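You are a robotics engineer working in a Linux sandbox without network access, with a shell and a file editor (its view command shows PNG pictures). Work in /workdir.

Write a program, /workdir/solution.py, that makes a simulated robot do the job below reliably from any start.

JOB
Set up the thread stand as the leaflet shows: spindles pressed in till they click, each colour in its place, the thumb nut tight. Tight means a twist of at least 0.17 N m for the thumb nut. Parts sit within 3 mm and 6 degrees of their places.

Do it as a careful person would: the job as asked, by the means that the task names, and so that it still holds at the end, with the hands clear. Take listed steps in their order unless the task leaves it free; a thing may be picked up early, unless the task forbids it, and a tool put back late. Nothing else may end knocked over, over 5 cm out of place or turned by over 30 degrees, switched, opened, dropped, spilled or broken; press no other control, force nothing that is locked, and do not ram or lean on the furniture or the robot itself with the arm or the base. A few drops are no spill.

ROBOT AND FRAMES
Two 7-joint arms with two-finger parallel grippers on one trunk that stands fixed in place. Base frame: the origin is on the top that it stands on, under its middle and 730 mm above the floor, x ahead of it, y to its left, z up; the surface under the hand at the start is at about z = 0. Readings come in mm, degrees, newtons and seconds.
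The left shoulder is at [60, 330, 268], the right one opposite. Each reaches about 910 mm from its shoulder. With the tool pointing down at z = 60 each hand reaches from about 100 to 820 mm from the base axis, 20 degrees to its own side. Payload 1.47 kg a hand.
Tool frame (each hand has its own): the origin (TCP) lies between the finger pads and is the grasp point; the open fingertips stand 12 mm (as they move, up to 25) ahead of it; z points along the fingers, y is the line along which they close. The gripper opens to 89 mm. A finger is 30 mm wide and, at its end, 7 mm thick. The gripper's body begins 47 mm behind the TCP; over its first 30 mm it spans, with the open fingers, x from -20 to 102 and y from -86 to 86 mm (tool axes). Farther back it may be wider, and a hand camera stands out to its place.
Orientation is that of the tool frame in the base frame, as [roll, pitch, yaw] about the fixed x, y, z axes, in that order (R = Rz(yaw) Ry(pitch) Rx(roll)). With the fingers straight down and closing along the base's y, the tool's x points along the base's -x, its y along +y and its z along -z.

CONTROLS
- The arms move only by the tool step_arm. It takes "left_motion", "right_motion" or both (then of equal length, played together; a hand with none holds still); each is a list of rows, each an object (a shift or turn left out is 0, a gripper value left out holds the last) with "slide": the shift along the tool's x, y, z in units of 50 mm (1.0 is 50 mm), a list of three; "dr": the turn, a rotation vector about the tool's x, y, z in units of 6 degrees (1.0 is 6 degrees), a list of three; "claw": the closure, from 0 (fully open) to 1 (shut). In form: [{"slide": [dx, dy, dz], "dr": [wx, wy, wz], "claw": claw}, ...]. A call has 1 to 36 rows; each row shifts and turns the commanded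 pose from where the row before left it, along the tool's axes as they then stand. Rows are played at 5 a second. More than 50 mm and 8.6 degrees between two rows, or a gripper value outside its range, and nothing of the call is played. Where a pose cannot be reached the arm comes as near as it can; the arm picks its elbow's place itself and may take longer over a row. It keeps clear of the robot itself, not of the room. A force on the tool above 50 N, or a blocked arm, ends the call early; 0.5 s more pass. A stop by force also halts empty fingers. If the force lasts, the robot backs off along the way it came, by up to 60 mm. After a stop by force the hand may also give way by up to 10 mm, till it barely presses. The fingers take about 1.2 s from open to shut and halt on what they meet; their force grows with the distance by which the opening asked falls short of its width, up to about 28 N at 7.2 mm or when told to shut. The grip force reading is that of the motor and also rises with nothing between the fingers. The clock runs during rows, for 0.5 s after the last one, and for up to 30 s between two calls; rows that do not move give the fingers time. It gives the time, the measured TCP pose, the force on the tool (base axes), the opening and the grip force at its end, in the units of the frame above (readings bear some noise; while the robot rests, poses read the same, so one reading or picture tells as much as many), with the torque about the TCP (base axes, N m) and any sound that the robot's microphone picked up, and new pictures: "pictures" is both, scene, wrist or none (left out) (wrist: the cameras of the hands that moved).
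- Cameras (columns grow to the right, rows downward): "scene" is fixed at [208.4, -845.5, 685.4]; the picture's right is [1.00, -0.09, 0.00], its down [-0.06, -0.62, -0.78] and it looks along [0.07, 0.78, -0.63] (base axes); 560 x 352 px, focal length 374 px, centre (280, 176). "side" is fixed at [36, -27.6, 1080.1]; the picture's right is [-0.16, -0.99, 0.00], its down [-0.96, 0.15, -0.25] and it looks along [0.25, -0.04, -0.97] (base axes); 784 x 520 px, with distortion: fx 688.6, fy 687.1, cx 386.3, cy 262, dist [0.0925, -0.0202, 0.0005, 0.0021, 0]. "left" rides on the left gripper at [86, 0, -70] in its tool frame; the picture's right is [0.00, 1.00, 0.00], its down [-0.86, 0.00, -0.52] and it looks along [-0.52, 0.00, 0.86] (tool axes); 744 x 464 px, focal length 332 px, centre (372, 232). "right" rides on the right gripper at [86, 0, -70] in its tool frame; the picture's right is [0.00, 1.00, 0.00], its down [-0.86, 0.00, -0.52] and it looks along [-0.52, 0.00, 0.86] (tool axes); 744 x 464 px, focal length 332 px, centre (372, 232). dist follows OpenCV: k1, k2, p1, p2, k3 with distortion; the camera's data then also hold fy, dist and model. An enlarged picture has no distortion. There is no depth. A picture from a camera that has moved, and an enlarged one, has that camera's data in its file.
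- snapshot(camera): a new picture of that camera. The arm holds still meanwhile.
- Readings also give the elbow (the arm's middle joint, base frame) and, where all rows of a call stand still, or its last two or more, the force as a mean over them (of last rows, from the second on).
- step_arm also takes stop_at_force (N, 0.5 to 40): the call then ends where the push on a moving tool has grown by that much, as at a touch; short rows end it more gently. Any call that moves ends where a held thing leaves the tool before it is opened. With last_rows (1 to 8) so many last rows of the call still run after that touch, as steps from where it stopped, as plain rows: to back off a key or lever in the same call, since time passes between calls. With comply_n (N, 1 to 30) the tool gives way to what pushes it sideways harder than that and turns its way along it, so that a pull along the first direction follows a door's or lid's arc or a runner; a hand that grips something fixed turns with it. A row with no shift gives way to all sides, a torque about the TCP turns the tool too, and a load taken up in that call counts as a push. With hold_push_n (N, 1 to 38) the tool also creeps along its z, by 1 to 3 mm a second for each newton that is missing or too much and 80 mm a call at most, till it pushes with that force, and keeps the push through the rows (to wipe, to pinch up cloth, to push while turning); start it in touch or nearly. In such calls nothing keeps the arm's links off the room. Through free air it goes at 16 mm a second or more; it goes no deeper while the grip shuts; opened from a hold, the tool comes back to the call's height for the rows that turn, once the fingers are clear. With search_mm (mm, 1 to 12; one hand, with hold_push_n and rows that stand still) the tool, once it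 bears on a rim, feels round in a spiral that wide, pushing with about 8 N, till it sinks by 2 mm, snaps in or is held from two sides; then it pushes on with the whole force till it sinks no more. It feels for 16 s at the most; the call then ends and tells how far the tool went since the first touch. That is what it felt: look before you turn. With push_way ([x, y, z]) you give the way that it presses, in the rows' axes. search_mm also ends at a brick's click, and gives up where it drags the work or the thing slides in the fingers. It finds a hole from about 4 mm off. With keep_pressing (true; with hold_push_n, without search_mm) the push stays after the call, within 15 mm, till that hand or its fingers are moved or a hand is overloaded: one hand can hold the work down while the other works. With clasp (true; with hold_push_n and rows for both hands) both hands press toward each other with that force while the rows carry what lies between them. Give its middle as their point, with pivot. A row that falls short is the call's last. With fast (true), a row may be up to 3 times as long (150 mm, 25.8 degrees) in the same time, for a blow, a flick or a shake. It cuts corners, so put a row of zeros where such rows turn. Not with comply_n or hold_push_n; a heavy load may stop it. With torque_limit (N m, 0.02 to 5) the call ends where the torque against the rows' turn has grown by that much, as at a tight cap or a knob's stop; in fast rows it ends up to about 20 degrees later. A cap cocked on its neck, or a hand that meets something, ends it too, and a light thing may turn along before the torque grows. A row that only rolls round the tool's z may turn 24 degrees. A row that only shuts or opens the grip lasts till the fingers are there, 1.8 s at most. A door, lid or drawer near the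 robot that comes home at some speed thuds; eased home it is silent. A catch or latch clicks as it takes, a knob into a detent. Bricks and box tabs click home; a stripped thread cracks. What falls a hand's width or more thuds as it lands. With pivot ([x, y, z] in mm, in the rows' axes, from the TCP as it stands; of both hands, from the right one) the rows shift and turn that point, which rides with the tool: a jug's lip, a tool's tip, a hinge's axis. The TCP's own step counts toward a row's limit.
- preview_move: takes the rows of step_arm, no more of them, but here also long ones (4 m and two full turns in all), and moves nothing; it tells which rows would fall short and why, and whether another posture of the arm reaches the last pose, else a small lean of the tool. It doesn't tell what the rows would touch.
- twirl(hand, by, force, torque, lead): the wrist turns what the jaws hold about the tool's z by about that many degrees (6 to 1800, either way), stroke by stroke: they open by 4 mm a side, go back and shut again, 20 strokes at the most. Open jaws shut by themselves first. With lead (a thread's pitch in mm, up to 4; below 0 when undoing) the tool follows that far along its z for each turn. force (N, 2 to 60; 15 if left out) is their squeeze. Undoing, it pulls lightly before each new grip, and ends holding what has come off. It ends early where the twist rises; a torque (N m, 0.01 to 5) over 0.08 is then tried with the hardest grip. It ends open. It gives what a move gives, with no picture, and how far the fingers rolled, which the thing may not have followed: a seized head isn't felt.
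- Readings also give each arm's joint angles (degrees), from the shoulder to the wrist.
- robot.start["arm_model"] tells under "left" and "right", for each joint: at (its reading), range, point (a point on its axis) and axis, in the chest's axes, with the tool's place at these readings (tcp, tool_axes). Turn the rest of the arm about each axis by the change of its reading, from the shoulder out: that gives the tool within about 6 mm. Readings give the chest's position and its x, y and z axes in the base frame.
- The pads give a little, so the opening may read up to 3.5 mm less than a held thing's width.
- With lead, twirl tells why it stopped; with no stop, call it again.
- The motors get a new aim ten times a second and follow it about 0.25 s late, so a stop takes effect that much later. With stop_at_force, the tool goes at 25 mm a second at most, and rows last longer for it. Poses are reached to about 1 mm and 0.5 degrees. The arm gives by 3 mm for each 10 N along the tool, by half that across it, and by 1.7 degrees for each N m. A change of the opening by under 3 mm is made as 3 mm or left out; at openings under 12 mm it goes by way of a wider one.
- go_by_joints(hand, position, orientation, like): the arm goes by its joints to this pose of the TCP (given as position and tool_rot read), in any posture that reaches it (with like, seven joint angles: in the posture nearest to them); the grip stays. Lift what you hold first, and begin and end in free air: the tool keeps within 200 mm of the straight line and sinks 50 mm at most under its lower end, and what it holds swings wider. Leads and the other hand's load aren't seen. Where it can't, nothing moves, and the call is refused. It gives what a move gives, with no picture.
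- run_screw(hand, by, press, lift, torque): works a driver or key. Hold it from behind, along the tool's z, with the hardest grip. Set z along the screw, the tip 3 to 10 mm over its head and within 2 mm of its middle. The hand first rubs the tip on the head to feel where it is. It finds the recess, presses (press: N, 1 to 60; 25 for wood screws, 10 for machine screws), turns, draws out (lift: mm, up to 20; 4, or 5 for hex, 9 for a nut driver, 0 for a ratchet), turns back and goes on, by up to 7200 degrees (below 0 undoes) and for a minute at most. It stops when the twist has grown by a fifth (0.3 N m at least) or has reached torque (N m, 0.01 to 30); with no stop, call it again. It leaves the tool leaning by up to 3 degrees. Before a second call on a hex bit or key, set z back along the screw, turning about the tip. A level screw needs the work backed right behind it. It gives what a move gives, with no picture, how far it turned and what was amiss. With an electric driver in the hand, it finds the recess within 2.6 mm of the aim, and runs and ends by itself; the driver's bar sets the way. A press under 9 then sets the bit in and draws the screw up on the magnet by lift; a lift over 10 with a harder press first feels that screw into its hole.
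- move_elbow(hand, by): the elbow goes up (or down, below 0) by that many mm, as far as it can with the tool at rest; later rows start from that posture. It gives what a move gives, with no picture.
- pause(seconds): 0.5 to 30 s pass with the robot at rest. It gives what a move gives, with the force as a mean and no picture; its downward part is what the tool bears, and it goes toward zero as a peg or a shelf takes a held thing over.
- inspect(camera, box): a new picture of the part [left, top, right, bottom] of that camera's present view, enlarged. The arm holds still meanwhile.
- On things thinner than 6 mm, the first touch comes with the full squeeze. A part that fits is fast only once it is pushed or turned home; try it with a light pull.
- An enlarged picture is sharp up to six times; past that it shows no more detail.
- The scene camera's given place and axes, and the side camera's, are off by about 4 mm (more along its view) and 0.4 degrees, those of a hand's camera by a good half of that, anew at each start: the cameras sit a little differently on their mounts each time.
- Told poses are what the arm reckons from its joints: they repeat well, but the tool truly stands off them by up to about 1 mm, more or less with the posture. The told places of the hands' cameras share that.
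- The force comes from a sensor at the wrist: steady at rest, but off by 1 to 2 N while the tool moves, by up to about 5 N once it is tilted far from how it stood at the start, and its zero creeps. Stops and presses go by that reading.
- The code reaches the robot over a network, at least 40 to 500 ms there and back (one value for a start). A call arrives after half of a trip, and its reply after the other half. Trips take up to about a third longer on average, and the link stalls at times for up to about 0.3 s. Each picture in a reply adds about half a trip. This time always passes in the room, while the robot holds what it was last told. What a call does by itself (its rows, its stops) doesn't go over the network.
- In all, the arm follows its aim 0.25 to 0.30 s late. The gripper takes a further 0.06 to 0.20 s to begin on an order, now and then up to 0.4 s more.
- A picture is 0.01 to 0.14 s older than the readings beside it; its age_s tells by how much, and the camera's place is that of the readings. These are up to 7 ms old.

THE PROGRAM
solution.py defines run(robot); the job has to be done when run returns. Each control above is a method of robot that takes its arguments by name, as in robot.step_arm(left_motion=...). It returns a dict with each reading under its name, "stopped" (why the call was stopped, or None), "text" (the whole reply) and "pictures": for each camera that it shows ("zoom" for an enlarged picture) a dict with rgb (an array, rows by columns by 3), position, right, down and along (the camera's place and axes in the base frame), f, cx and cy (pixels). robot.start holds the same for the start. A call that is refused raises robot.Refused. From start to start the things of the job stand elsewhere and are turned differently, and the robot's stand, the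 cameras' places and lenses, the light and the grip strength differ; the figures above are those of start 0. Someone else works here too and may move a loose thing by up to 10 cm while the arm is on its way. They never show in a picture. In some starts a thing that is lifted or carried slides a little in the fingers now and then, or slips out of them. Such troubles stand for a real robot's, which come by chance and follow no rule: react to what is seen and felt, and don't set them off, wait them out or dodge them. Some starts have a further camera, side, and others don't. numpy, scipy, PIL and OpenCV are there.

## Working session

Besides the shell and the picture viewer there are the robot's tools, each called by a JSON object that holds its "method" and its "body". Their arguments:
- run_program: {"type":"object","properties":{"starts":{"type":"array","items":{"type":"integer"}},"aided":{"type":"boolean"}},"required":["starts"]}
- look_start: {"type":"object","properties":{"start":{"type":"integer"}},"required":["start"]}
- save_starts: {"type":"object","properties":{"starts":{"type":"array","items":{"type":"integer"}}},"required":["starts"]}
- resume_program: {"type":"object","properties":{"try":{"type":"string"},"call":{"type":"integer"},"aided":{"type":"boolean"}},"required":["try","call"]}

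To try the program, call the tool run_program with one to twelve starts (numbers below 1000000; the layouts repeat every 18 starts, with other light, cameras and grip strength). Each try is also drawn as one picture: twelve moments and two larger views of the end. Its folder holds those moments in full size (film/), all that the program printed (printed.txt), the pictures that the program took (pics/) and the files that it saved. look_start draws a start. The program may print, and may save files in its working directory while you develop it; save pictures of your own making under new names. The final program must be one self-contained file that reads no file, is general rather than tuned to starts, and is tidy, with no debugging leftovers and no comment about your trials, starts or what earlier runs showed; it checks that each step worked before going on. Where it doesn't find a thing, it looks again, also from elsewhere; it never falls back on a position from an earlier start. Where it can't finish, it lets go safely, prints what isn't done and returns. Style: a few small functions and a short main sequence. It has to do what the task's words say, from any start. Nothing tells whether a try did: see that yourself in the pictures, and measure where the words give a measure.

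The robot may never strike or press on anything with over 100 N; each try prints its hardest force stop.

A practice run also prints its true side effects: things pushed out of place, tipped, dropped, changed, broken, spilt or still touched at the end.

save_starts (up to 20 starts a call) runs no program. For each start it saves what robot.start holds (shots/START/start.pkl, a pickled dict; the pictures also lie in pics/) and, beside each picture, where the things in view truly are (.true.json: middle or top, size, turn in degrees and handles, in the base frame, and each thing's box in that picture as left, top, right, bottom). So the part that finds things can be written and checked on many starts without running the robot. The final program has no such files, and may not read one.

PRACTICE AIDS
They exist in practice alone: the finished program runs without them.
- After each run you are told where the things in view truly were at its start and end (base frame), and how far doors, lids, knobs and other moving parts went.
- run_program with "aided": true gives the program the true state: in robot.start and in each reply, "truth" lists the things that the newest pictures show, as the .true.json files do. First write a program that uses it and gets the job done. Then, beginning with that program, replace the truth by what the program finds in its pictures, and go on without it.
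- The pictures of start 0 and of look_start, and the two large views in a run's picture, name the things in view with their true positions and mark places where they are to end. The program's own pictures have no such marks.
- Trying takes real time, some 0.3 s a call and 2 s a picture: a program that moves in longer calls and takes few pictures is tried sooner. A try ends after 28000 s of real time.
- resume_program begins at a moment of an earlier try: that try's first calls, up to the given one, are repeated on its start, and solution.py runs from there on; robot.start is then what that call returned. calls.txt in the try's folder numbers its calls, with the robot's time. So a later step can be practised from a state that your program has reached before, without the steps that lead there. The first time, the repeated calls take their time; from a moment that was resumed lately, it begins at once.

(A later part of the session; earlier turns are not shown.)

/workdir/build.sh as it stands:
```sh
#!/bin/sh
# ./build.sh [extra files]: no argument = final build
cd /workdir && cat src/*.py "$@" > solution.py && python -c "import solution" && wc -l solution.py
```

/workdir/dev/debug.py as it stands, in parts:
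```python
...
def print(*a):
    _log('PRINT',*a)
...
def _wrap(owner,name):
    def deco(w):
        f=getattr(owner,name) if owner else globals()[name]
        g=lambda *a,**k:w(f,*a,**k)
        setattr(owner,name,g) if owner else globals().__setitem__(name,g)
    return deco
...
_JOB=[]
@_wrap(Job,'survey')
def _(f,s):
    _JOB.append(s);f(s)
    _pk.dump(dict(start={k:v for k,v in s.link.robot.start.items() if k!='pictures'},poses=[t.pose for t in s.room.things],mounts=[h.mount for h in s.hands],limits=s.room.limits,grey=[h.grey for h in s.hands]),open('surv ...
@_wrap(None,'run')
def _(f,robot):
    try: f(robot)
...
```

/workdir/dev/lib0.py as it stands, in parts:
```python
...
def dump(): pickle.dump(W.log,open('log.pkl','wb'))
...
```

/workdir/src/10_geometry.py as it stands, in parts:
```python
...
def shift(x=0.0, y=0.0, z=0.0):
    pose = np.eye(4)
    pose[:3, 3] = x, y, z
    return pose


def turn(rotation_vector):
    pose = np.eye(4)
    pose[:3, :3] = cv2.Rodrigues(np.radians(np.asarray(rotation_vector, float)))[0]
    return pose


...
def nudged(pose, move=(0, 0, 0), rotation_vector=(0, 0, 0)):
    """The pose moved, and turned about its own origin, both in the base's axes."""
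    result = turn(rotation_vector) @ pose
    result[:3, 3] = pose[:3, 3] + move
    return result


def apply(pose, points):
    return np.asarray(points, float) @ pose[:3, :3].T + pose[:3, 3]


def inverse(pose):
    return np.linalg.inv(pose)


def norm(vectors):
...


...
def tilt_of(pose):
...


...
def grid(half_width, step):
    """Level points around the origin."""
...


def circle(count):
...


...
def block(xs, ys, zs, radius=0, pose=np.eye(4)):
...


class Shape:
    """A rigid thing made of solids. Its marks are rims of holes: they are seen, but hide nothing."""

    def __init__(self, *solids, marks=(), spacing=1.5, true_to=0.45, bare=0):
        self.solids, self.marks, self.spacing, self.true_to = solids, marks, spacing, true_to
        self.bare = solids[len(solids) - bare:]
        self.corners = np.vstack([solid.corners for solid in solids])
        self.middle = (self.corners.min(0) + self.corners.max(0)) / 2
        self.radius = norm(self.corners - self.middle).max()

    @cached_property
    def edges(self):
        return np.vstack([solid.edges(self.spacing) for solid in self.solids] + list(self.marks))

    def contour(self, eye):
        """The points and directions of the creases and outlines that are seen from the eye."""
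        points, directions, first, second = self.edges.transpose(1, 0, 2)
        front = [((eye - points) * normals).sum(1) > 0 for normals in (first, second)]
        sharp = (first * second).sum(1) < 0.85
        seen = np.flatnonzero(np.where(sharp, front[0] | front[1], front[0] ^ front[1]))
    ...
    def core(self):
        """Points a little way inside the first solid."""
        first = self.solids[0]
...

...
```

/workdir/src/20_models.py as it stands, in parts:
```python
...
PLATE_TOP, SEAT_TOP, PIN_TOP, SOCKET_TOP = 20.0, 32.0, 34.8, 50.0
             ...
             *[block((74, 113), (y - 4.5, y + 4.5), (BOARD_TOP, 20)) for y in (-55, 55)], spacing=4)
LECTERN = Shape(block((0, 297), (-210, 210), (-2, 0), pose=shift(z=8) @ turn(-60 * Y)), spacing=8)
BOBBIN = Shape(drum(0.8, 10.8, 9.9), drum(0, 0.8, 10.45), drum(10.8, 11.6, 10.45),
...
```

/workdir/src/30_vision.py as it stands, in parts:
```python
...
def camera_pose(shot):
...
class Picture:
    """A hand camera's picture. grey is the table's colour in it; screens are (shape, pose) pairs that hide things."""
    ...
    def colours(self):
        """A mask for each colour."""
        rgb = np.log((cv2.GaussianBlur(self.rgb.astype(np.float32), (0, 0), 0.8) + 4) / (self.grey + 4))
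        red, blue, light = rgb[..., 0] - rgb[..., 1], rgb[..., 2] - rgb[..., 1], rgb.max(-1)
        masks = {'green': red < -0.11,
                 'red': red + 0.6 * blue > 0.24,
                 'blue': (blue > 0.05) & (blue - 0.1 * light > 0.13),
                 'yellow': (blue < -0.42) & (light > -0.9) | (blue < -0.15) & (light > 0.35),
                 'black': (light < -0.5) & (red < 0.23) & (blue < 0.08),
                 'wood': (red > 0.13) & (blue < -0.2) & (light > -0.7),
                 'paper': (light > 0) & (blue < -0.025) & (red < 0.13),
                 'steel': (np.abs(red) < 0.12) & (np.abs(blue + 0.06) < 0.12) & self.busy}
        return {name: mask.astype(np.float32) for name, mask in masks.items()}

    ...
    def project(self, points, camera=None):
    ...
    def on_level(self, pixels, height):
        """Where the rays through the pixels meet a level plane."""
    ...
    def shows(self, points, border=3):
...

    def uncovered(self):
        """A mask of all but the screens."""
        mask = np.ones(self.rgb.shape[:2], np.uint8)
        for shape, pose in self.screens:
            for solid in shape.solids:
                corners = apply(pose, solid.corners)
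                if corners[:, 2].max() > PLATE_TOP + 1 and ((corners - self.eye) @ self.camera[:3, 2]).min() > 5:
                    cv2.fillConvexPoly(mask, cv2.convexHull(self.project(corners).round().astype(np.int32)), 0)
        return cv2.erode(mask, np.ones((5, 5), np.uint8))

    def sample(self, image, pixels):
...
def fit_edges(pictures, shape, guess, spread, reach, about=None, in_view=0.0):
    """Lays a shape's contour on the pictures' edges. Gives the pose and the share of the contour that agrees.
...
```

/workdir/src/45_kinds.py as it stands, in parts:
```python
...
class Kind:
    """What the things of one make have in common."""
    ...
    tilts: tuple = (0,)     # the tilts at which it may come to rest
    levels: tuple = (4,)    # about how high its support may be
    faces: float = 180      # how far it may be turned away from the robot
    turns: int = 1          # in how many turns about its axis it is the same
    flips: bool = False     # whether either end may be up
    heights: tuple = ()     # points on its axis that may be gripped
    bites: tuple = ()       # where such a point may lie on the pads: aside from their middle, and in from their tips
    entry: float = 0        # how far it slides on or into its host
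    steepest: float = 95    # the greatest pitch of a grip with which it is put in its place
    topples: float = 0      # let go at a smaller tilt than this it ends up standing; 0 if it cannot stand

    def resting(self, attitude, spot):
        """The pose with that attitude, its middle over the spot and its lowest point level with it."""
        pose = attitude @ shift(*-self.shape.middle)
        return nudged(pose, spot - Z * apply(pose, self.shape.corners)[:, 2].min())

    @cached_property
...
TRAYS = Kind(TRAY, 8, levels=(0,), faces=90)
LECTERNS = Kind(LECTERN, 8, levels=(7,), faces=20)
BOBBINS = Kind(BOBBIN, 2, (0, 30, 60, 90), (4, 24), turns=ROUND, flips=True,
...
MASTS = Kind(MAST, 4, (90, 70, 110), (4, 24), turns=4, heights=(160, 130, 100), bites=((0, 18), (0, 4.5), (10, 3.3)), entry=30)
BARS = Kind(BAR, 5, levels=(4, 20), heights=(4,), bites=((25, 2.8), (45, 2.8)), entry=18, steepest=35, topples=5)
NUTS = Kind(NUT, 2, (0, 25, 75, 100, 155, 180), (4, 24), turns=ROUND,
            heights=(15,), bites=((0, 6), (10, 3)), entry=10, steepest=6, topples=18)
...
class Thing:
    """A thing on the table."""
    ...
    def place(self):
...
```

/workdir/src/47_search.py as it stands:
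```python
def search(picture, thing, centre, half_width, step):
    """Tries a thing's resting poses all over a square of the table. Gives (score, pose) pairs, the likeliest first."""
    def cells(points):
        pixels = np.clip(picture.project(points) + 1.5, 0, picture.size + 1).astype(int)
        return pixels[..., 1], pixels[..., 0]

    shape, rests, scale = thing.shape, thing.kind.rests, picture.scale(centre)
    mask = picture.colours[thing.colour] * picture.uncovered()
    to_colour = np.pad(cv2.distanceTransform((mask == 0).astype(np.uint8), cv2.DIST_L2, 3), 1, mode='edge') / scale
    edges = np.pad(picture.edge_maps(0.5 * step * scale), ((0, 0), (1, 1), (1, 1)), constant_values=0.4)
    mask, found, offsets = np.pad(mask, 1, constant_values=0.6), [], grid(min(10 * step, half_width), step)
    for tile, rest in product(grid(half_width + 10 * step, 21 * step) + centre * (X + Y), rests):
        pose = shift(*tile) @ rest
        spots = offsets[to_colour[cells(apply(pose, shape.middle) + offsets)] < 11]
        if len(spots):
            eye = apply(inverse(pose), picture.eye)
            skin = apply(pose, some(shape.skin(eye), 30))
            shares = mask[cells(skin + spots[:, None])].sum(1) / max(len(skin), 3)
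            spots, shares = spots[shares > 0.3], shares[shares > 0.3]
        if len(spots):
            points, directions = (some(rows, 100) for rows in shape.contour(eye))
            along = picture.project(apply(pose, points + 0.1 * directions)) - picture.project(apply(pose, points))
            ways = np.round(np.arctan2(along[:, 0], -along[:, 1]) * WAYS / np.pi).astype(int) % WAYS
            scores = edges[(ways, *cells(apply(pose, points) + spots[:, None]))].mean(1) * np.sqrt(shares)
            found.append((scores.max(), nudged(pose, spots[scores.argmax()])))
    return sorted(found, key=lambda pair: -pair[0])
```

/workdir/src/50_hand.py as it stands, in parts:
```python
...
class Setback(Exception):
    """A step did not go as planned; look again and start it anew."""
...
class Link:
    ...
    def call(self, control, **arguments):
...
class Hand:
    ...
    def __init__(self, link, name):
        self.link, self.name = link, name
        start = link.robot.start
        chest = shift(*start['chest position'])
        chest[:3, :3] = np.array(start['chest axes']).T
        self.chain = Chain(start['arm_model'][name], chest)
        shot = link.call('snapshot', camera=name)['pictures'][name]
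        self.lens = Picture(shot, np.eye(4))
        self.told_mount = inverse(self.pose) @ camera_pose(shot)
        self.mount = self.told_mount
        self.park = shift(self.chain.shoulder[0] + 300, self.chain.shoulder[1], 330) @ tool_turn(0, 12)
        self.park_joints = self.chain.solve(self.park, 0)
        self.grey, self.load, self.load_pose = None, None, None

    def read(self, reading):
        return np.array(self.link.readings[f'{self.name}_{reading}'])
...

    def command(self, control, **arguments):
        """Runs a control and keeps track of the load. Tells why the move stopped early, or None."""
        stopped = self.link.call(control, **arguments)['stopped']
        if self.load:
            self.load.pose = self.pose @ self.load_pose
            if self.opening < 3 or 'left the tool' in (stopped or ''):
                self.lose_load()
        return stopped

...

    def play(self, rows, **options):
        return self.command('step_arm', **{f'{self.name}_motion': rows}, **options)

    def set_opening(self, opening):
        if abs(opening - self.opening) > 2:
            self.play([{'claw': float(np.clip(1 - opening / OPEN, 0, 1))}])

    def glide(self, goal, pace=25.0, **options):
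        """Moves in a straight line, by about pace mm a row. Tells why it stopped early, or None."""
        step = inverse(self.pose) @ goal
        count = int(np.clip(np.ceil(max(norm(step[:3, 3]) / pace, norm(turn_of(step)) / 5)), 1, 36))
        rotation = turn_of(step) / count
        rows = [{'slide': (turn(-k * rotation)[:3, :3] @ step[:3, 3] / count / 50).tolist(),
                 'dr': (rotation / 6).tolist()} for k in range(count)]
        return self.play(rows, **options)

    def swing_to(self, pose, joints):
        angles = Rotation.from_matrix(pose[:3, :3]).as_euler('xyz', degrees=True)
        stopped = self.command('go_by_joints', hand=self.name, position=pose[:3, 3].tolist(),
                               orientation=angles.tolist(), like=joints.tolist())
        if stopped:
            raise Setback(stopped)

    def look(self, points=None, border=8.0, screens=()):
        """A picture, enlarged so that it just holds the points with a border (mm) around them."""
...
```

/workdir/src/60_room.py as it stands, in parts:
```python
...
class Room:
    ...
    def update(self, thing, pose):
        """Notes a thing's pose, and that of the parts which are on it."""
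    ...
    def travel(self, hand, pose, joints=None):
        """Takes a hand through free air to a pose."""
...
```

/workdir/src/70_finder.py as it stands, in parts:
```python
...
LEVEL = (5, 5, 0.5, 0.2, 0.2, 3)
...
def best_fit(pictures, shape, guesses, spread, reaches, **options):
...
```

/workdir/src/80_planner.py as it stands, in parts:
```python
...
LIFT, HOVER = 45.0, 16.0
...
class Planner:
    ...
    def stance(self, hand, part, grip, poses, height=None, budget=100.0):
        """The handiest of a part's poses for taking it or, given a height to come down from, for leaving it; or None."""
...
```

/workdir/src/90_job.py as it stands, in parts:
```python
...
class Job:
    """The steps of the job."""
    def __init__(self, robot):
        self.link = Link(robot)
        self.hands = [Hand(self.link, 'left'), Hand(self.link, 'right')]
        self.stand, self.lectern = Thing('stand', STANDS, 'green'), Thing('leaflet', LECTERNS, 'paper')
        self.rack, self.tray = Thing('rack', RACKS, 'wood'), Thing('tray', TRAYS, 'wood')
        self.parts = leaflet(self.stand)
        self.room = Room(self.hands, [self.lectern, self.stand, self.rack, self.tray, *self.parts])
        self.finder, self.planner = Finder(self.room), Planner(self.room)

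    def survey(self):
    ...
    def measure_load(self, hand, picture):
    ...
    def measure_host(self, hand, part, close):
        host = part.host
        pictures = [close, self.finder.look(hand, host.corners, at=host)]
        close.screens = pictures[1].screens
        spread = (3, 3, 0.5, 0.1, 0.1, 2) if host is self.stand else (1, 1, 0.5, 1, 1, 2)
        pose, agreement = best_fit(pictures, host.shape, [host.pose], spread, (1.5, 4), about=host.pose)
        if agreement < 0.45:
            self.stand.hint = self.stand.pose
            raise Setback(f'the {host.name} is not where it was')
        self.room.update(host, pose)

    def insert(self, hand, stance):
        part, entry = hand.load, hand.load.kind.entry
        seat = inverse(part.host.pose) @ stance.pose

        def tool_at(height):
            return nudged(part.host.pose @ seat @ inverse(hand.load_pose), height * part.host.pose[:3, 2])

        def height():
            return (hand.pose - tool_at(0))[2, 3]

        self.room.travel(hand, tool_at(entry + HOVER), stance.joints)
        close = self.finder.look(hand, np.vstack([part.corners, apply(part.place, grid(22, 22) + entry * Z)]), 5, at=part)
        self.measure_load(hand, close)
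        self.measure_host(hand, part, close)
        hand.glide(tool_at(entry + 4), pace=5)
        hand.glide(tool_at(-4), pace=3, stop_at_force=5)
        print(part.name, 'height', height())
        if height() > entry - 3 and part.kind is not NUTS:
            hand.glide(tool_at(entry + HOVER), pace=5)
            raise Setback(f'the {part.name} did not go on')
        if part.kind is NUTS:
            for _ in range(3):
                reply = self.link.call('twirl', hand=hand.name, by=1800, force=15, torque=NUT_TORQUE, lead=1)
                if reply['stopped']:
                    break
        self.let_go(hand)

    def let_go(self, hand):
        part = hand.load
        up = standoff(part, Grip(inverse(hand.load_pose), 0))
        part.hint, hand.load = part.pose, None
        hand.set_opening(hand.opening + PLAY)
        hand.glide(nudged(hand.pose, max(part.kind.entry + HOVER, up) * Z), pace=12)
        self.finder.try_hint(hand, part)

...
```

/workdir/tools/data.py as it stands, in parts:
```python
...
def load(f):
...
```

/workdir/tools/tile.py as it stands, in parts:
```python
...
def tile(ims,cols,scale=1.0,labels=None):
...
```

View /workdir/view/a.png

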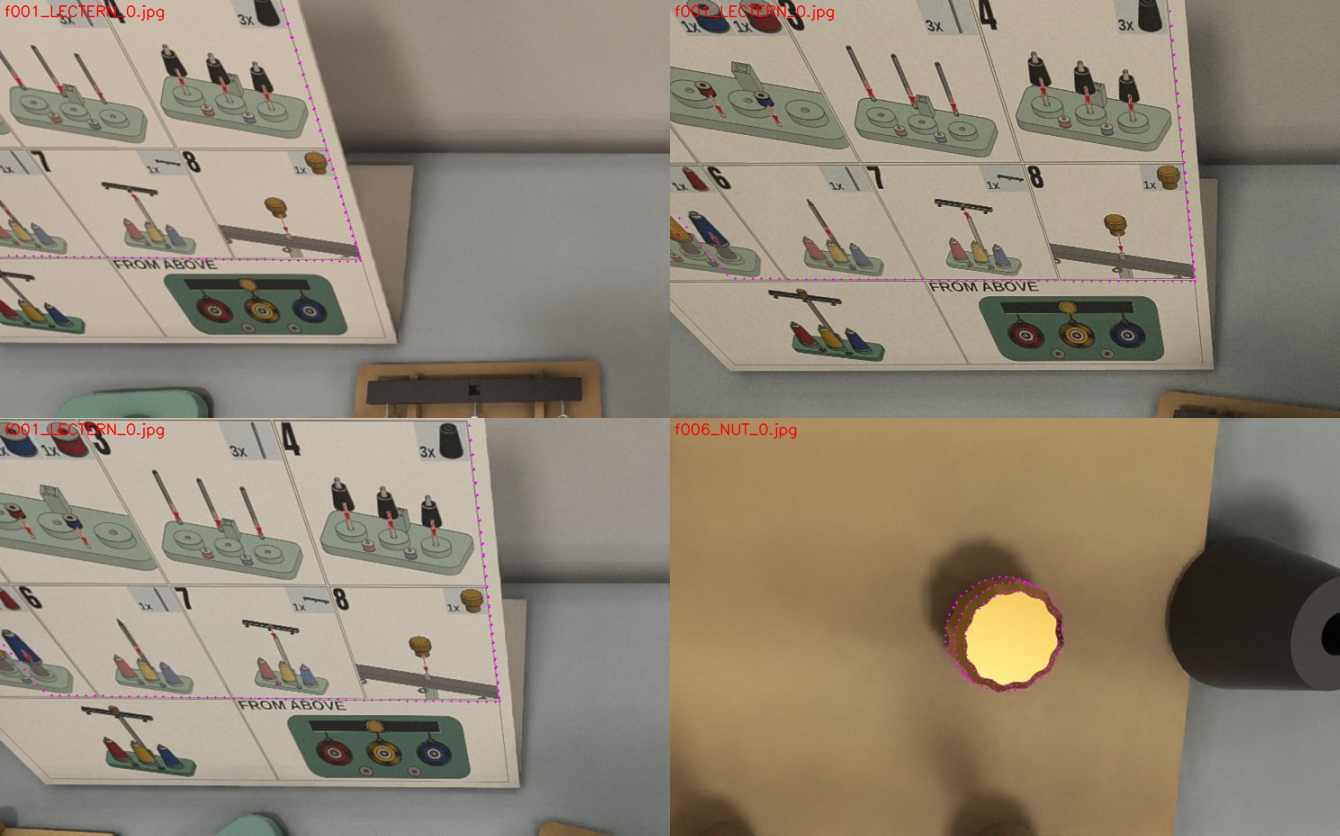

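```bash
cd /workdir && ls runs/009_start38/pics | head -20; cat runs/009_start38/pics/0*_right.json | head -c 600; cat > tools/pics.py <<'E'
import sys,json,glob,pickle,time
sys.path.insert(0,'/workdir/tools')
exec(''.join(open(f).read() for f in sorted(glob.glob('/workdir/src/*.py'))))
from tile import tile
np.set_printoptions(precision=1,suppress=True,linewidth=190)
def shot_of(fn):
    d=json.load(open(fn.rsplit('.',1)[0]+'.json'));d['rgb']=cv2.imread(fn)[:,:,::-1].copy();return d
def draw(pic,*items):
    im=pic.rgb[:,:,::-1].copy()
    for shape,pose in items:
        pts=apply(pose,shape.contour(apply(inverse(pose),pic.eye))[0]);pts=pts[pic.shows(pts)]
        for u,v in pic.project(pts): cv2.circle(im,(int(round(u*16)),int(round(v*16))),16,(255,0,255),-1,cv2.LINE_8,4)
    return im
def pp(p): return '%s t%.1f y%.0f'%(p[:3,3],tilt_of(p),np.degrees(np.arctan2(p[1,0],p[0,0])))
E
```

```text
000_left.json
000_left.png
000_right.json
000_right.png
000_scene.json
000_scene.png
000_side.json
000_side.png
001_left.json
001_left.png
002_right.json
002_right.png
006_right.json
006_right.png
011_left.json
011_left.png
014_zoom.json
014_zoom.png
016_zoom.json
016_zoom.png
{"position": [290.4, -116.6, 391.6], "right": [0.0007, 1.0, 0.0003], "down": [0.8552, -0.0007, 0.5183], "along": [0.5183, -0.0002, -0.8552], "f": 332.4, "cx": 372.0, "cy": 232.0, "age_s": 0.032}{"position": [290.4, -116.6, 391.6], "right": [0.0008, 1.0, 0.0002], "down": [0.8553, -0.0007, 0.5182], "along": [0.5182, -0.0003, -0.8553], "f": 332.4, "cx": 372.0, "cy": 232.0, "age_s": 0.034}{"position": [426.6, -329.4, 417.3], "right": [-0.0031, -1.0, -0.0019], "down": [-0.9464, 0.0024, 0.3229], "along": [-0.3229, 0.0029, -0.9464], "f": 332.4, "cx": 372.0, "cy": 232.0, "age_s": 0.026}{"position": [3
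```

```bash
cd /workdir && cat > dev/t5.py <<'E'
exec(open('/workdir/tools/pics.py').read())
ims=[]
for s,y in ((26,15),(38,-85)):
    fs=sorted(glob.glob(f'runs/009_start{s}/pics/*_zoom.png'))[:2]
    for f in fs:
        sh=shot_of(f);pic=Picture(sh,camera_pose(sh))
        ims.append(draw(pic,(LECTERN,shift(484,y,0))))
cv2.imwrite('view/a.png',tile(ims,2,0.9))
E
python dev/t5.py; grep -h -A12 leaflet shots/8/pics/*scene.true.json | tr -d ' \n' | cut -c1-400
```

```text
{"time_s":0.0,"things":[{"name":"threadstandbase","centre":[311.0,24.0,25.0],"size":[250.0,124.0,50.0],"yaw":3.0,"tilt":0,"foot_top_z":[0.0,50.0],"box":[249,160,339,202]},{"name":"coneholder","centre":[351.0,375.0,25.0],"size":[34.0,32.0,34.0],"yaw":-7.0,"tilt":0,"foot_top_z":[8.0,42.0],"box":[309,101,319,115]},{"name":"redthreadcone","centre":[311.0,-258.0,47.0],"size":[50.0,50.0,78.0],"yaw":-165
```

View /workdir/view/a.png

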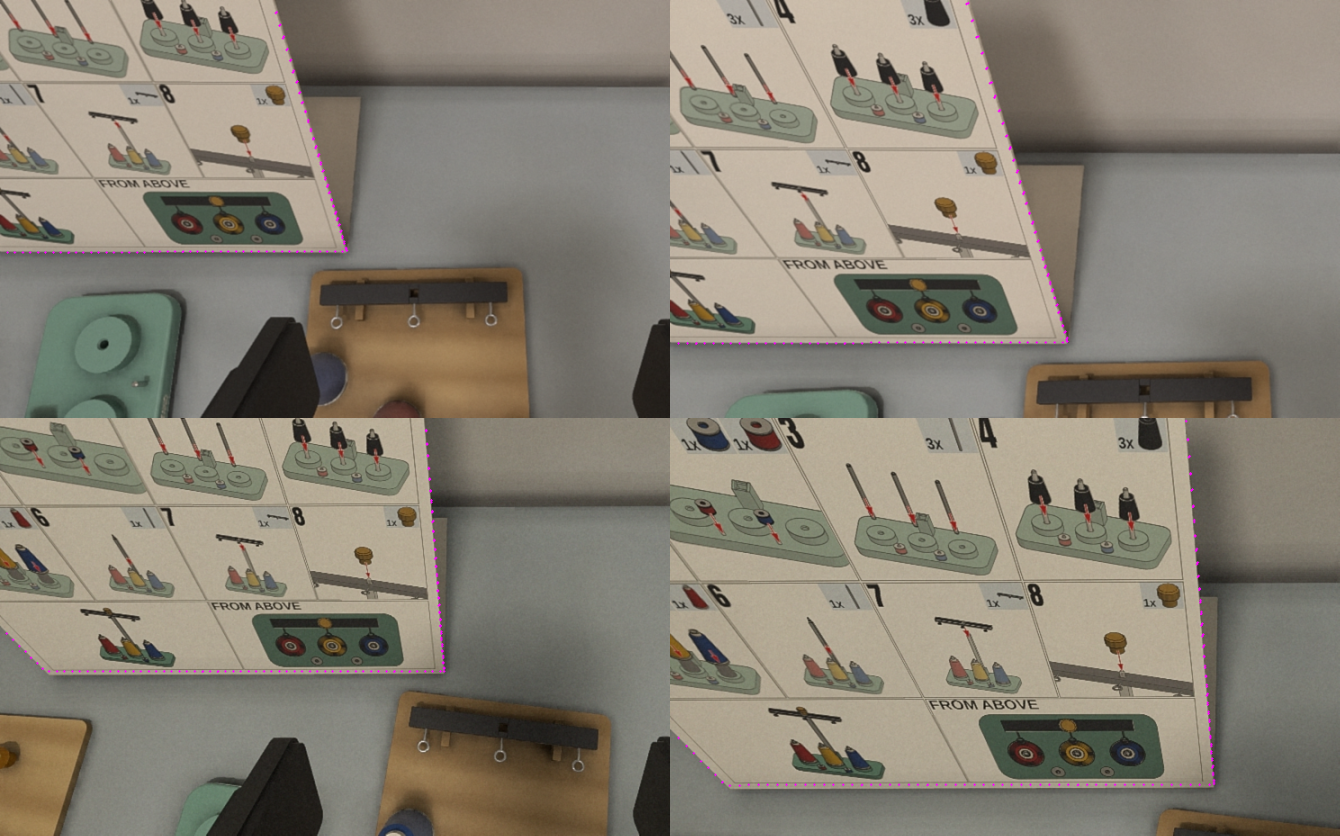

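```bash
cd /workdir && cat > dev/t5.py <<'E'
exec(open('/workdir/tools/pics.py').read())
ims=[]
for s,y in ((26,15),(38,-85)):
    st=pickle.load(open(f'runs/009_start{s}/survey.pkl','rb'))
    f=sorted(glob.glob(f'runs/009_start{s}/pics/*_zoom.png'))[1]
    sh=shot_of(f);pic=Picture(sh,camera_pose(sh),st['grey'][1])
    pose=fit_edges([pic],LECTERN,shift(484,y,0),LEVEL,4);print(pp(pose[0]),pose[1]);pose=pose[0]
    P=pose@shift(z=8)@turn(-60*Y)
    u,v=np.meshgrid(np.arange(220,-220,-.75),np.arange(300,-10,-.75))
    px=pic.project(apply(P,np.stack([v,u,0*u],-1)))
    ims.append(cv2.remap(pic.rgb[:,:,::-1].copy(),px.astype(np.float32),None,1))
    g=ims[-1].mean(-1)[:,300:560];pr=np.median(g,1);print([round(300-.75*i,1) for i in range(3,len(pr)-3) if pr[i]==pr[i-2:i+3].min() and pr[i]<max(pr[i-3:i+4])-10])
    ims.append((pic.colours['paper'][...,None]*np.ones(3)*255).astype(np.uint8))
cv2.imwrite('view/a.png',tile(ims,2,0.8))
E
python dev/t5.py
```

```text
[483.8  14.5   0. ] t0.0 y-0 0.875
[265.5, 264.8, 264.0, 255.8, 199.5, 180.8, 112.5, 107.2, 106.5, 93.0, 78.0, 73.5, 63.0, 12.8, 7.5, 6.8, -2.2]
[482.6 -84.8  -0. ] t0.2 y-0 0.7380952380952381
[265.5, 264.8, 264.0, 193.5, 179.2, 111.0, 108.0, 93.0, 76.5, 62.2, 12.0, 6.0, -3.0]
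```

View /workdir/view/a.png

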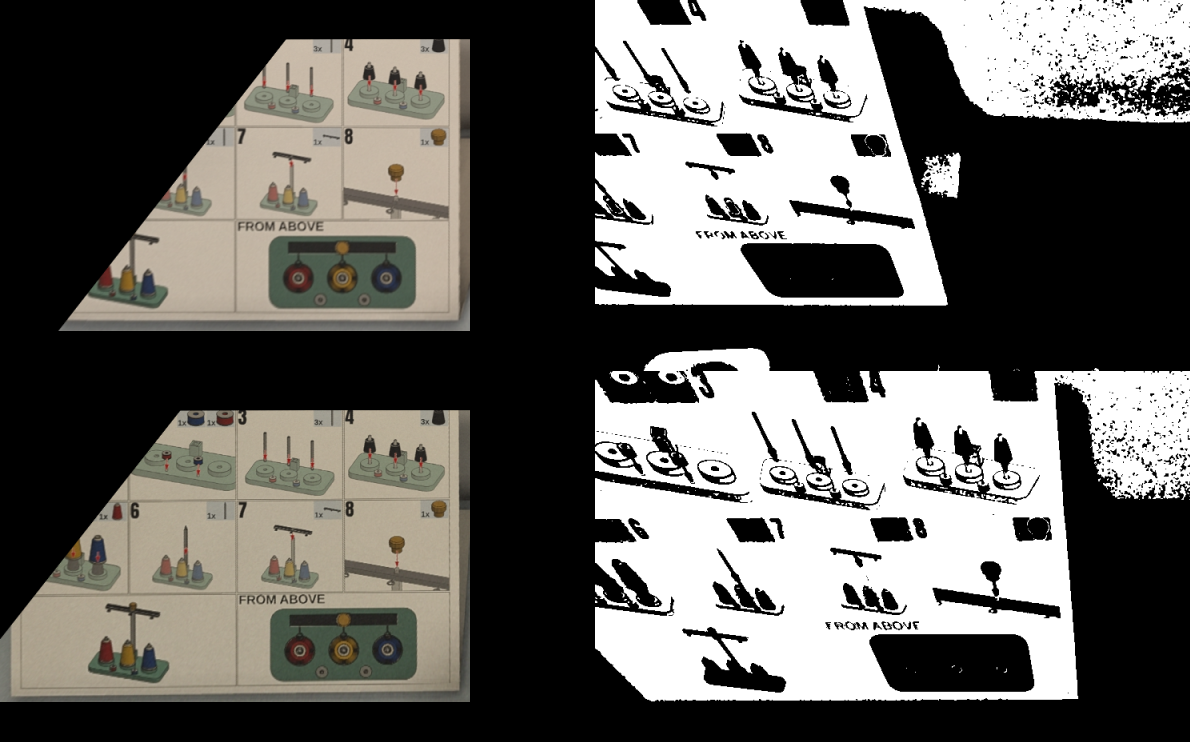

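```bash
cd /workdir
python - <<'E'
import sys; sys.path.insert(0,'/workdir/tools'); from ed import ed
ed('20',"LECTERN = Shape(block((0, 297), (-210, 210), (-2, 0), pose=shift(z=8) @ turn(-60 * Y)), spacing=8)",
"""SHEET = shift(z=8) @ turn(-60 * Y)
LEAFLET = Shape(block((11.5, 78), (-169, -32), (0, 0.1), 12, SHEET), block((0, 297), (-210, 210), (-2, 0), 0, SHEET), spacing=8)""")
ed('45',"LECTERNS = Kind(LECTERN, 8, levels=(7,), faces=20)","LEAFLETS = Kind(LEAFLET, 8, levels=(7,), faces=20)",
"""    steepest: float""","""    peek: float = 0         # how far it is held aside so that the camera sees its host
    steepest: float""","entry=18, steepest=35","entry=18, peek=28, steepest=35")
ed('90',"Thing('leaflet', LECTERNS, 'paper')","Thing('leaflet', LEAFLETS, 'green')")
ed('30',"""                 'paper': (light > 0) & (blue < -0.025) & (red < 0.13),
""","",
"""        mask = np.ones(self.rgb.shape[:2], np.uint8)
        for shape, pose in self.screens:
            for solid in shape.solids:
                corners = apply(pose, solid.corners)
                if corners[:, 2].max() > PLATE_TOP + 1 and ((corners - self.eye) @ self.camera[:3, 2]).min() > 5:
                    cv2.fillConvexPoly(mask, cv2.convexHull(self.project(corners).round().astype(np.int32)), 0)
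        return cv2.erode(mask, np.ones((5, 5), np.uint8))
""","""        pixels = np.dstack(np.meshgrid(*[np.arange(1.5, length, 4) for length in self.size]))
        mask = self.shows(self.on_level(pixels.reshape(-1, 2), PLATE_TOP + 2), 0).reshape(pixels.shape[:2])
        return cv2.erode(mask.astype(np.uint8).repeat(4, 0).repeat(4, 1), np.ones((5, 5), np.uint8))
""","    def uncovered(self):","    @cached_property\n    def uncovered(self):")
ed('47',"picture.uncovered()","picture.uncovered","apply(pose, shape.middle) + offsets)] < 11]","apply(pose, shape.core.mean(0)) + offsets)] < 9 + thing.kind.step]")
ed('50',"""        self.grey, self.load, self.load_pose = None, None, None
""","""        self.grey, self.load, self.load_pose = None, None, None
        self.aim = self.pose
""",
'''    def command(self, control, **arguments):
        """Runs a control and keeps track of the load. Tells why the move stopped early, or None."""
        stopped = self.link.call(control, **arguments)['stopped']
''','''    def command(self, control, goal=None, **arguments):
        """Runs a control and keeps track of the commanded pose and the load. Tells why it stopped early, or None."""
        stopped = self.link.call(control, **arguments)['stopped']
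        arrived = goal is not None and not stopped and norm((self.pose - goal)[:3, 3]) < 3
        self.aim = goal if arrived else self.pose
''',
"""    def play(self, rows, **options):
        return self.command('step_arm', **{""","""    def play(self, rows, goal=None, **options):
        return self.command('step_arm', goal, **{""",
"0, 1))}])","0, 1))}], self.aim)",
"step = inverse(self.pose) @ goal","step = inverse(self.aim) @ goal",
"return self.play(rows, **options)","return self.play(rows, goal, **options)",
"self.command('go_by_joints', hand","self.command('go_by_joints', pose, hand")
ed('90',"""        host = part.host
        pictures = [close, self.finder.look(hand, host.corners, at=host)]
        close.screens = pictures[1].screens
        spread = (3, 3, 0.5, 0.1, 0.1, 2) if host is self.stand else (1, 1, 0.5, 1, 1, 2)
        pose, agreement = best_fit(pictures, host.shape, [host.pose], spread, (1.5, 4), about=host.pose)
        if agreement < 0.45:
            self.stand.hint = self.stand.pose
            raise Setback(f'the {host.name} is not where it was')
        self.room.update(host, pose)
""","""        for host in dict.fromkeys((self.stand, part.host)):
            pictures = [close, self.finder.look(hand, host.corners, at=host)]
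            close.screens = pictures[1].screens
            spread = (3, 3, 0.5, 0.1, 0.1, 2) if host is self.stand else (0.5, 0.5, 0.3, 0.5, 0.5, 1)
            pose, agreement = best_fit(pictures, host.shape, [host.pose], spread, (1.5, 4), about=host.pose)
            if agreement > 0.45:
                self.room.update(host, pose)
            elif host is self.stand:
                host.hint = host.pose
                raise Setback(f'the {host.name} is not where it was')
""",
"""        self.room.travel(hand, tool_at(entry + HOVER), stance.joints)
""","""        def aim_at(height):
            foot = apply(hand.pose @ hand.load_pose @ inverse(seat) @ part.seat, np.zeros(3))
            return nudged(hand.aim, apply(part.place, height * Z) - foot + (hand.pose - hand.aim)[:3, 3])

        self.room.travel(hand, tool_at(entry + HOVER), stance.joints)
        if part.kind.peek:
            hand.glide(nudged(hand.aim, -part.kind.peek * part.pose[:3, 1]))
""",
"""        hand.glide(tool_at(entry + 4), pace=5)
        hand.glide(tool_at(-4), pace=3, stop_at_force=5)
""","""        hand.glide(tool_at(entry + 8), pace=5)
        hand.glide(aim_at(entry + 3), pace=5)
        self.practise(hand, part, aim_at, height)
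        for _ in range(4):
            hand.glide(nudged(hand.aim, -(height() + 4) * part.place[:3, 2]), pace=3, stop_at_force=6)
            if height() < 2.5:
                break
""","    def let_go(self","    def practise(self, *a):\n        pass\n\n    def let_go(self")
ed('dev/debug.py',"""_JOB=[]
@_wrap(Job,'survey')
def _(f,s):
    _JOB.append(s);f(s)
    _pk.dump(dict(start={k:v for k,v in s.link.robot.start.items() if k!='pictures'},poses=[t.pose for t in s.room.things],mounts=[h.mount for h in s.hands],limits=s.room.limits,grey=[h.grey for h in s.hands]),open('survey.pkl','wb'))
""","""_JOB=[];_ST=[]
def _state(tag):
    s=_JOB[0];T=s.room.things
    _ST.append(dict(tag=tag,time=_T[0],readings={k:v for k,v in s.link.readings.items() if k not in('pictures','truth')},limits=s.room.limits,
        things=[{k:v for k,v in vars(t).items() if k not in('kind','host')} for t in T],
        hands=[dict(mount=h.mount,grey=h.grey,load_pose=h.load_pose,aim=h.aim,load=T.index(h.load) if h.load else None) for h in s.hands]))
    _pk.dump(dict(start={k:v for k,v in s.link.robot.start.items() if k not in('pictures','truth')},states=_ST),open('states.pkl','wb'))
@_wrap(Job,'__init__')
def _(f,s,r):
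    f(s,r);_JOB.append(s)
for _o,_n in ((Job,'take'),(Job,'leave'),(Finder,'seek')):
    @_wrap(_o,_n)
    def _(f,*a,_n=_n,**k):
        _state(_n);return f(*a,**k)
""")
E
cat > dev/restore.py <<'E'
def _restore(s,st):
    T=s.room.things;s.room.limits=st['limits']
    for t,d in zip(T,st['things']): vars(t).update(d)
    for h,d in zip(s.hands,st['hands']):
        vars(h).update(d);h.load=None if d['load'] is None else T[d['load']]
E
cat > tools/resume.py <<'E'
import sys,pickle,base64,os
run,t=sys.argv[1],float(sys.argv[2])
D=pickle.load(open(f'/workdir/runs/{run}/states.pkl','rb'))
st=min(D['states'],key=lambda s:abs(s['time']-t))
calls=[l.split() for l in open(f'/workdir/runs/{run}/calls.txt')]
c=min((c for c in calls if c[3] not in('inspect','snapshot')),key=lambda c:abs(float(c[1])-st['time']))
open('/workdir/dev/_resume.py','w').write(open('/workdir/dev/restore.py').read()+f'''
import base64 as _b64
_RS,_R0=_pk.loads(_b64.b64decode({base64.b64encode(pickle.dumps((st,D["start"]["arm_model"])))!r}))
Job.survey=lambda s:_restore(s,_RS)
@_wrap(None,'run')
def _(f,robot):
    robot.start.setdefault('arm_model',_R0);f(robot)
''')
os.system('/workdir/build.sh dev/debug.py dev/_resume.py '+' '.join(sys.argv[3:]))
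print('resume',run,'call',c,st['tag'],st['time'])
E
cat > tools/offline.py <<'E'
exec(open('/workdir/tools/pics.py').read());exec(open('/workdir/dev/restore.py').read())
class FakeRobot:
    class Refused(Exception): pass
    def __init__(s,run,start): s.run,s.start=run,start
    def snapshot(s,camera): return {'text':'','pictures':{camera:shot_of(f'/workdir/runs/{s.run}/pics/000_{camera}.png')}}
def offline(run,t):
    D=pickle.load(open(f'/workdir/runs/{run}/states.pkl','rb'))
    st=min(D['states'],key=lambda s:abs(s['time']-t))
    job=Job(FakeRobot(run,D['start']));_restore(job,st);job.link.readings=st['readings'];return job
E
cat > dev/e6.py <<'E'

_X=open('exp.txt','w');_SEEN=set()
def _practise(s,hand,part,aim_at,height):
    if part.kind in _SEEN or part.kind is NUTS: return
    _SEEN.add(part.kind);e=part.kind.entry;up=part.place[:3,2]
    for mode in 'ABC':
        L=[]
        for k,off in enumerate((0,1,1,1.8,1.8,2.6)):
            d=off*np.array([np.cos(2.4*k),np.sin(2.4*k),0])
            hand.glide(nudged(aim_at(e+3),d),pace=5);H=[]
            for i in range(4):
                o=dict(comply_n=2.5) if mode=='B' else {}
                hand.glide(nudged(hand.aim,-(height()-4)*up),pace=3,stop_at_force=6,**o);H.append(round(height()))
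                if height()<6: break
                if mode=='C' and i==0:
                    hand.play([{}]*2,hold_push_n=5,search_mm=3.5,push_way=(-up@hand.aim[:3,:3]).tolist());H.append('S%.0f'%height())
                    if height()<6: break
            L.append('%.1f:%s d%.1f'%(off,H,norm((hand.pose-aim_at(height()))[:2,3])))
            hand.glide(nudged(hand.aim,(e+HOVER-height())*up),pace=4)
            close=s.finder.look(hand,np.vstack([part.corners,apply(part.place,grid(22,22)+e*Z)]),5,at=part)
            s.measure_load(hand,close)
            if not part.kind.peek: s.measure_host(hand,part,close)
        _X.write(f'{part.name} {mode} '+' | '.join(L)+'\n');_X.flush()
    hand.glide(aim_at(e+3),pace=5)
Job.practise=_practise
E
./build.sh dev/debug.py dev/e6.py
```

```text
1536 solution.py
```

{"method": "run_program", "body": {"starts": [26,39], "aided": true}}

```text
start 26: the program ran to its end; ended at 2094 s after 1360 calls; force stops 0; side effects: none; picture: runs/011_start26/film.png
truly, at the start (base frame, mm): thread stand base middle [311.0, 24.0, 25.0], turned 3.0 degrees; cone holder middle [351.0, 375.0, 25.0], turned -7.0 degrees; red thread cone middle [311.0, -258.0, 47.0], turned -165.0 degrees; cone holder middle [267.0, 220.0, 25.0], turned 53.0 degrees; yellow thread cone middle [290.0, -359.0, 47.0], turned -60.0 degrees; cone holder middle [368.0, 171.0, 21.0], turned 91.0 degrees; blue thread cone middle [355.0, -183.0, 47.0], turned -76.0 degrees; red bobbin middle [222.0, -357.0, 14.0], turned -113.0 degrees; blue bobbin middle [246.0, -185.0, 14.0], turned 146.0 degrees; mast middle [405.0, 340.0, 107.0], turned -90.0 degrees; thread guide bar middle [425.0, -272.0, 25.0], turned -89.0 degrees; spindle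 middle [310.0, 355.0, 58.0], turned -90.0 degrees; spindle middle [310.0, 290.0, 58.0], turned -90.0 degrees; spindle middle [310.0, 225.0, 58.0], turned -90.0 degrees; thumb nut middle [366.0, 232.0, 19.0], turned 8.0 degrees; leaflet middle [580.0, 15.0, 133.0], turned -90.0 degrees
truly, at the end (base frame, mm): thread stand base middle [311.0, 23.0, 25.0], turned 3.0 degrees; cone holder middle [386.0, 18.0, 49.0], turned -62.0 degrees; red thread cone middle [237.0, 10.0, 71.0], turned -120.0 degrees; cone holder middle [237.0, 10.0, 49.0], turned 6.0 degrees; yellow thread cone middle [311.0, 14.0, 71.0], turned 6.0 degrees; cone holder middle [312.0, 14.0, 49.0], turned 66.0 degrees; blue thread cone middle [387.0, 19.0, 71.0], turned -57.0 degrees; red bobbin middle [276.0, -25.0, 26.0], turned -24.0 degrees; blue bobbin middle [351.0, -21.0, 26.0], turned 52.0 degrees; mast middle [308.0, 66.0, 119.0], turned -177.0 degrees; thread guide bar middle [425.0, -272.0, 25.0], turned -89.0 degrees; spindle middle [386.0, 18.0, 70.0], turned -155.0 degrees; spindle middle [311.0, 13.0, 70.0], turned -130.0 degrees; spindle middle [236.0, 9.0, 70.0], turned -139.0 degrees; thumb nut middle [366.0, 232.0, 19.0], turned 8.0 degrees; leaflet middle [580.0, 15.0, 133.0], turned -90.0 degrees
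Traceback (most recent call last):
  File "solution.py", line 1509, in _
    try: f(robot)
         ~^^^^^^^
  File "solution.py", line 1434, in run
    job.fit(part)
    ~~~~~~~^^^^^^
  File "solution.py", line 1427, in fit
    raise GiveUp(f'the {part.name} would not go to its place')
<run_path>.GiveUp: the mast would not go to its place

start 39: the program ran to its end; ended at 1229 s after 671 calls; force stops 0; side effects: none; picture: runs/011_start39/film.png
truly, at the start (base frame, mm): thread stand base middle [326.0, -93.0, 25.0], turned 39.0 degrees; cone holder middle [436.0, 259.0, 25.0], turned -66.0 degrees; red thread cone middle [290.0, -381.0, 47.0], turned -103.0 degrees; cone holder middle [183.0, 256.0, 21.0], turned -166.0 degrees; yellow thread cone middle [273.0, -457.0, 47.0], turned -103.0 degrees; cone holder middle [345.0, 167.0, 25.0], turned -5.0 degrees; blue thread cone middle [308.0, -305.0, 47.0], turned -103.0 degrees; red bobbin middle [205.0, -449.0, 14.0], turned 11.0 degrees; blue bobbin middle [191.0, -284.0, 10.0], turned 71.0 degrees; mast middle [402.0, 214.0, 107.0], turned -93.0 degrees; thread guide bar middle [387.0, -403.0, 25.0], turned -103.0 degrees; spindle middle [308.0, 234.0, 58.0], turned -93.0 degrees; spindle middle [304.0, 169.0, 58.0], turned -93.0 degrees; spindle middle [301.0, 104.0, 58.0], turned -93.0 degrees; thumb nut middle [441.0, 165.0, 19.0], turned 45.0 degrees; parts board middle [319.0, 168.0, 21.0], turned -93.0 degrees
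truly, at the end (base frame, mm): thread stand base middle [324.0, -95.0, 25.0], turned 37.0 degrees; cone holder middle [435.0, 259.0, 25.0], turned -66.0 degrees; red thread cone middle [290.0, -381.0, 47.0], turned -103.0 degrees; cone holder middle [271.0, -147.0, 49.0], turned 160.0 degrees; yellow thread cone middle [273.0, -457.0, 47.0], turned -103.0 degrees; cone holder middle [345.0, 167.0, 25.0], turned -5.0 degrees; blue thread cone middle [308.0, -305.0, 47.0], turned -103.0 degrees; red bobbin middle [323.0, -154.0, 26.0], turned 128.0 degrees; blue bobbin middle [382.0, -109.0, 26.0], turned 120.0 degrees; mast middle [402.0, 214.0, 107.0], turned -93.0 degrees; thread guide bar middle [387.0, -403.0, 25.0], turned -103.0 degrees; spindle middle [390.0, -57.0, 70.0], turned -100.0 degrees; spindle middle [330.0, -102.0, 70.0], turned -121.0 degrees; spindle middle [271.0, -148.0, 70.0], turned -99.0 degrees; thumb nut middle [441.0, 165.0, 19.0], turned 45.0 degrees; parts board middle [305.0, -384.0, 10.0], turned -103.0 degrees
Traceback (most recent call last):
  File "solution.py", line 1509, in _
    try: f(robot)
         ~^^^^^^^
  File "solution.py", line 1434, in run
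    job.fit(part)
    ~~~~~~~^^^^^^
  File "solution.py", line 1427, in fit
    raise GiveUp(f'the {part.name} would not go to its place')
<run_path>.GiveUp: the left cone holder would not go to its place
```

```bash
cd /workdir; for s in 26 39; do cat runs/011_start$s/exp.txt; grep -E "PRINT|confirm leaflet|END" runs/011_start$s/log.txt | grep -vE "offset|height" | cut -c1-150| uniq | head -20; done
```

```text
red bobbin A 0.0:[4] d0.1 | 1.0:[14, 13, 13, 13] d0.9 | 1.0:[4] d0.8 | 1.8:[14, 13, 9, 9] d1.7 | 1.8:[16, 16, 16, 16] d2.5 | 2.6:[14, 14, 14, 13] d1.8
red bobbin B 0.0:[9, 9, 9, 9] d0.7 | 1.0:[13, 13, 12, 12] d1.3 | 1.0:[10, 10, 10, 10] d1.1 | 1.8:[14, 14, 14, 14] d1.7 | 1.8:[13, 13, 13, 13] d0.7 | 2.6:[14, 14, 14, 13] d1.6
red bobbin C 0.0:[13, 'S11', 11, 11, 11] d1.1 | 1.0:[14, 'S11', 11, 11, 11] d1.2 | 1.0:[11, 'S10', 10, 10, 10] d1.6 | 1.8:[14, 'S11', 11, 11, 11] d1.1 | 1.8:[15, 'S11', 11, 11, 11] d1.2 | 2.6:[14, 'S11', 11, 11, 11] d1.4
left spindle A 0.0:[4] d0.2 | 1.0:[4] d0.7 | 1.0:[4] d0.4 | 1.8:[4] d1.1 | 1.8:[5] d1.3 | 2.6:[4] d2.0
left spindle B 0.0:[4] d0.8 | 1.0:[4] d1.5 | 1.0:[5] d0.5 | 1.8:[10, 4] d1.2 | 1.8:[5] d1.1 | 2.6:[11, 5] d3.7
left spindle C 0.0:[4] d0.4 | 1.0:[4] d0.6 | 1.0:[9, 'S-2'] d4.7 | 1.8:[8, 'S-0'] d1.0 | 1.8:[5] d1.3 | 2.6:[9, 'S-1'] d2.8
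left cone holder A 0.0:[4] d0.5 | 1.0:[4] d0.9 | 1.0:[85, 85, 85, 4] d0.2 | 1.8:[6, 4] d1.1 | 1.8:[87, 87, 87, 87] d1.8 | 2.6:[86, 86, 85, 74] d1.5
left cone holder B 0.0:[84, 78, 78, 78] d0.6 | 1.0:[85, 78, 78, 78] d0.8 | 1.0:[85, 84, 81, 81] d1.3 | 1.8:[85, 81, 81, 81] d0.3 | 1.8:[86, 86, 85, 84] d4.2 | 2.6:[80, 80, 80, 80] d2.9
left cone holder C 0.0:[80, 'S63', 63, 63, 63] d5.8 | 1.0:[85, 'S74', 73, 73, 73] d2.6 | 1.0:[84, 'S77', 77, 77, 77] d1.3 | 1.8:[83, 'S79', 79, 79, 79] d0.8 | 1.8:[86, 'S82', 82, 82, 82] d1.3 | 2.6:[86, 'S82', 82, 82, 83] d1.4
red cone A 0.0:[4] d0.4 | 1.0:[5] d1.2 | 1.0:[3] d1.2 | 1.8:[3] d1.6 | 1.8:[3] d2.2 | 2.6:[2] d2.3
red cone B 0.0:[4] d0.4 | 1.0:[5] d0.6 | 1.0:[4] d1.9 | 1.8:[5] d1.2 | 1.8:[5] d2.3 | 2.6:[4] d2.7
red cone C 0.0:[2] d0.2 | 1.0:[6] d1.1 | 1.0:[3] d1.3 | 1.8:[5] d1.1 | 1.8:[3] d2.4 | 2.6:[5] d3.1
mast A 0.0:[4] d0.3 | 1.0:[4] d0.6 | 1.0:[4] d2.1 | 1.8:[29, 29, 29, 29] d2.1 | 1.8:[8, 8, 6] d1.1 | 2.6:[28, 14, 14, 14] d2.5
mast B 0.0:[8, 8, 8, 8] d0.7 | 1.0:[9, 9, 9, 9] d0.7 | 1.0:[13, 12, 12, 12] d0.4 | 1.8:[11, 11, 11, 11] d1.7 | 1.8:[12, 12, 12, 12] d0.5 | 2.6:[27, 27, 26, 16] d2.3
mast C 0.0:[14, 'S7', 5] d3.9 | 1.0:[9, 'S-2'] d3.1 | 1.0:[24, 'S-2'] d0.5 | 1.8:[5] d1.5 | 1.8:[3] d0.9 | 2.6:[25, 'S11', 11, 11, 11] d0.5
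  13.6  confirm leaflet True [483.8  14.4   0.4] t0.2 y-0
 390.0 PRINT the red bobbin did not go on
 655.0 PRINT the thumb nut is not where it was
 672.4 PRINT the right spindle is not where it was
2093.3 END cpu 211.03
red bobbin A 0.0:[13, 13, 12, 12] d0.2 | 1.0:[12, 12, 12, 12] d0.3 | 1.0:[5] d0.5 | 1.8:[15, 15, 14, 14] d1.9 | 1.8:[6] d0.3 | 2.6:[15, 15, 15, 15] d2.0
red bobbin B 0.0:[5] d0.3 | 1.0:[4] d0.1 | 1.0:[13, 13, 4] d0.4 | 1.8:[15, 15, 15, 15] d2.1 | 1.8:[5] d0.8 | 2.6:[15, 15, 15, 15] d1.5
red bobbin C 0.0:[4] d0.3 | 1.0:[4] d0.3 | 1.0:[13, 'S0'] d0.8 | 1.8:[15, 'S0'] d0.3 | 1.8:[5] d0.4 | 2.6:[14, 'S-0'] d0.5
left spindle A 0.0:[4] d0.3 | 1.0:[4] d1.3 | 1.0:[4] d0.3 | 1.8:[3] d1.3 | 1.8:[3] d1.4 | 2.6:[10, 9, 7, 2] d3.0
left spindle B 0.0:[4] d0.2 | 1.0:[3] d2.5 | 1.0:[9, 9, 9, 9] d4.3 | 1.8:[5] d0.7 | 1.8:[8, 8, 8, 8] d2.9 | 2.6:[8, 7, 7, 7] d8.3
left spindle C 0.0:[4] d0.5 | 1.0:[4] d0.3 | 1.0:[4] d1.2 | 1.8:[5] d1.5 | 1.8:[4] d1.7 | 2.6:[4] d3.3
left cone holder A 0.0:[4] d0.1 | 1.0:[4] d0.1 | 1.0:[87, 78, 78, 78] d2.4 | 1.8:[89, 89, 89, 89] d1.0 | 1.8:[6] d0.8 | 2.6:[87, 87, 87, 87] d2.5
left cone holder B 0.0:[4] d1.5 | 1.0:[4] d1.1 | 1.0:[86, 86, 86, 86] d2.1 | 1.8:[3] d2.6 | 1.8:[4] d0.6 | 2.6:[88, 88, 88, 88] d3.7
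left cone holder C 0.0:[4] d0.7 | 1.0:[85, 'S5'] d1.5 | 1.0:[5] d1.1 | 1.8:[4] d0.5 | 1.8:[3] d0.2 | 2.6:[87, 'S79', 79, 79, 79] d2.5
  22.0  confirm leaflet True [475.9 -74.9   0. ] t0.2 y-1
 459.6 PRINT the middle cone holder is not where it was
 704.6 PRINT the fingers missed the left spindle
 864.8 PRINT the left cone holder is not where it was
1228.9 PRINT the left hand has no free way to [360. 330. 330.]
1228.9 END cpu 260.42
```

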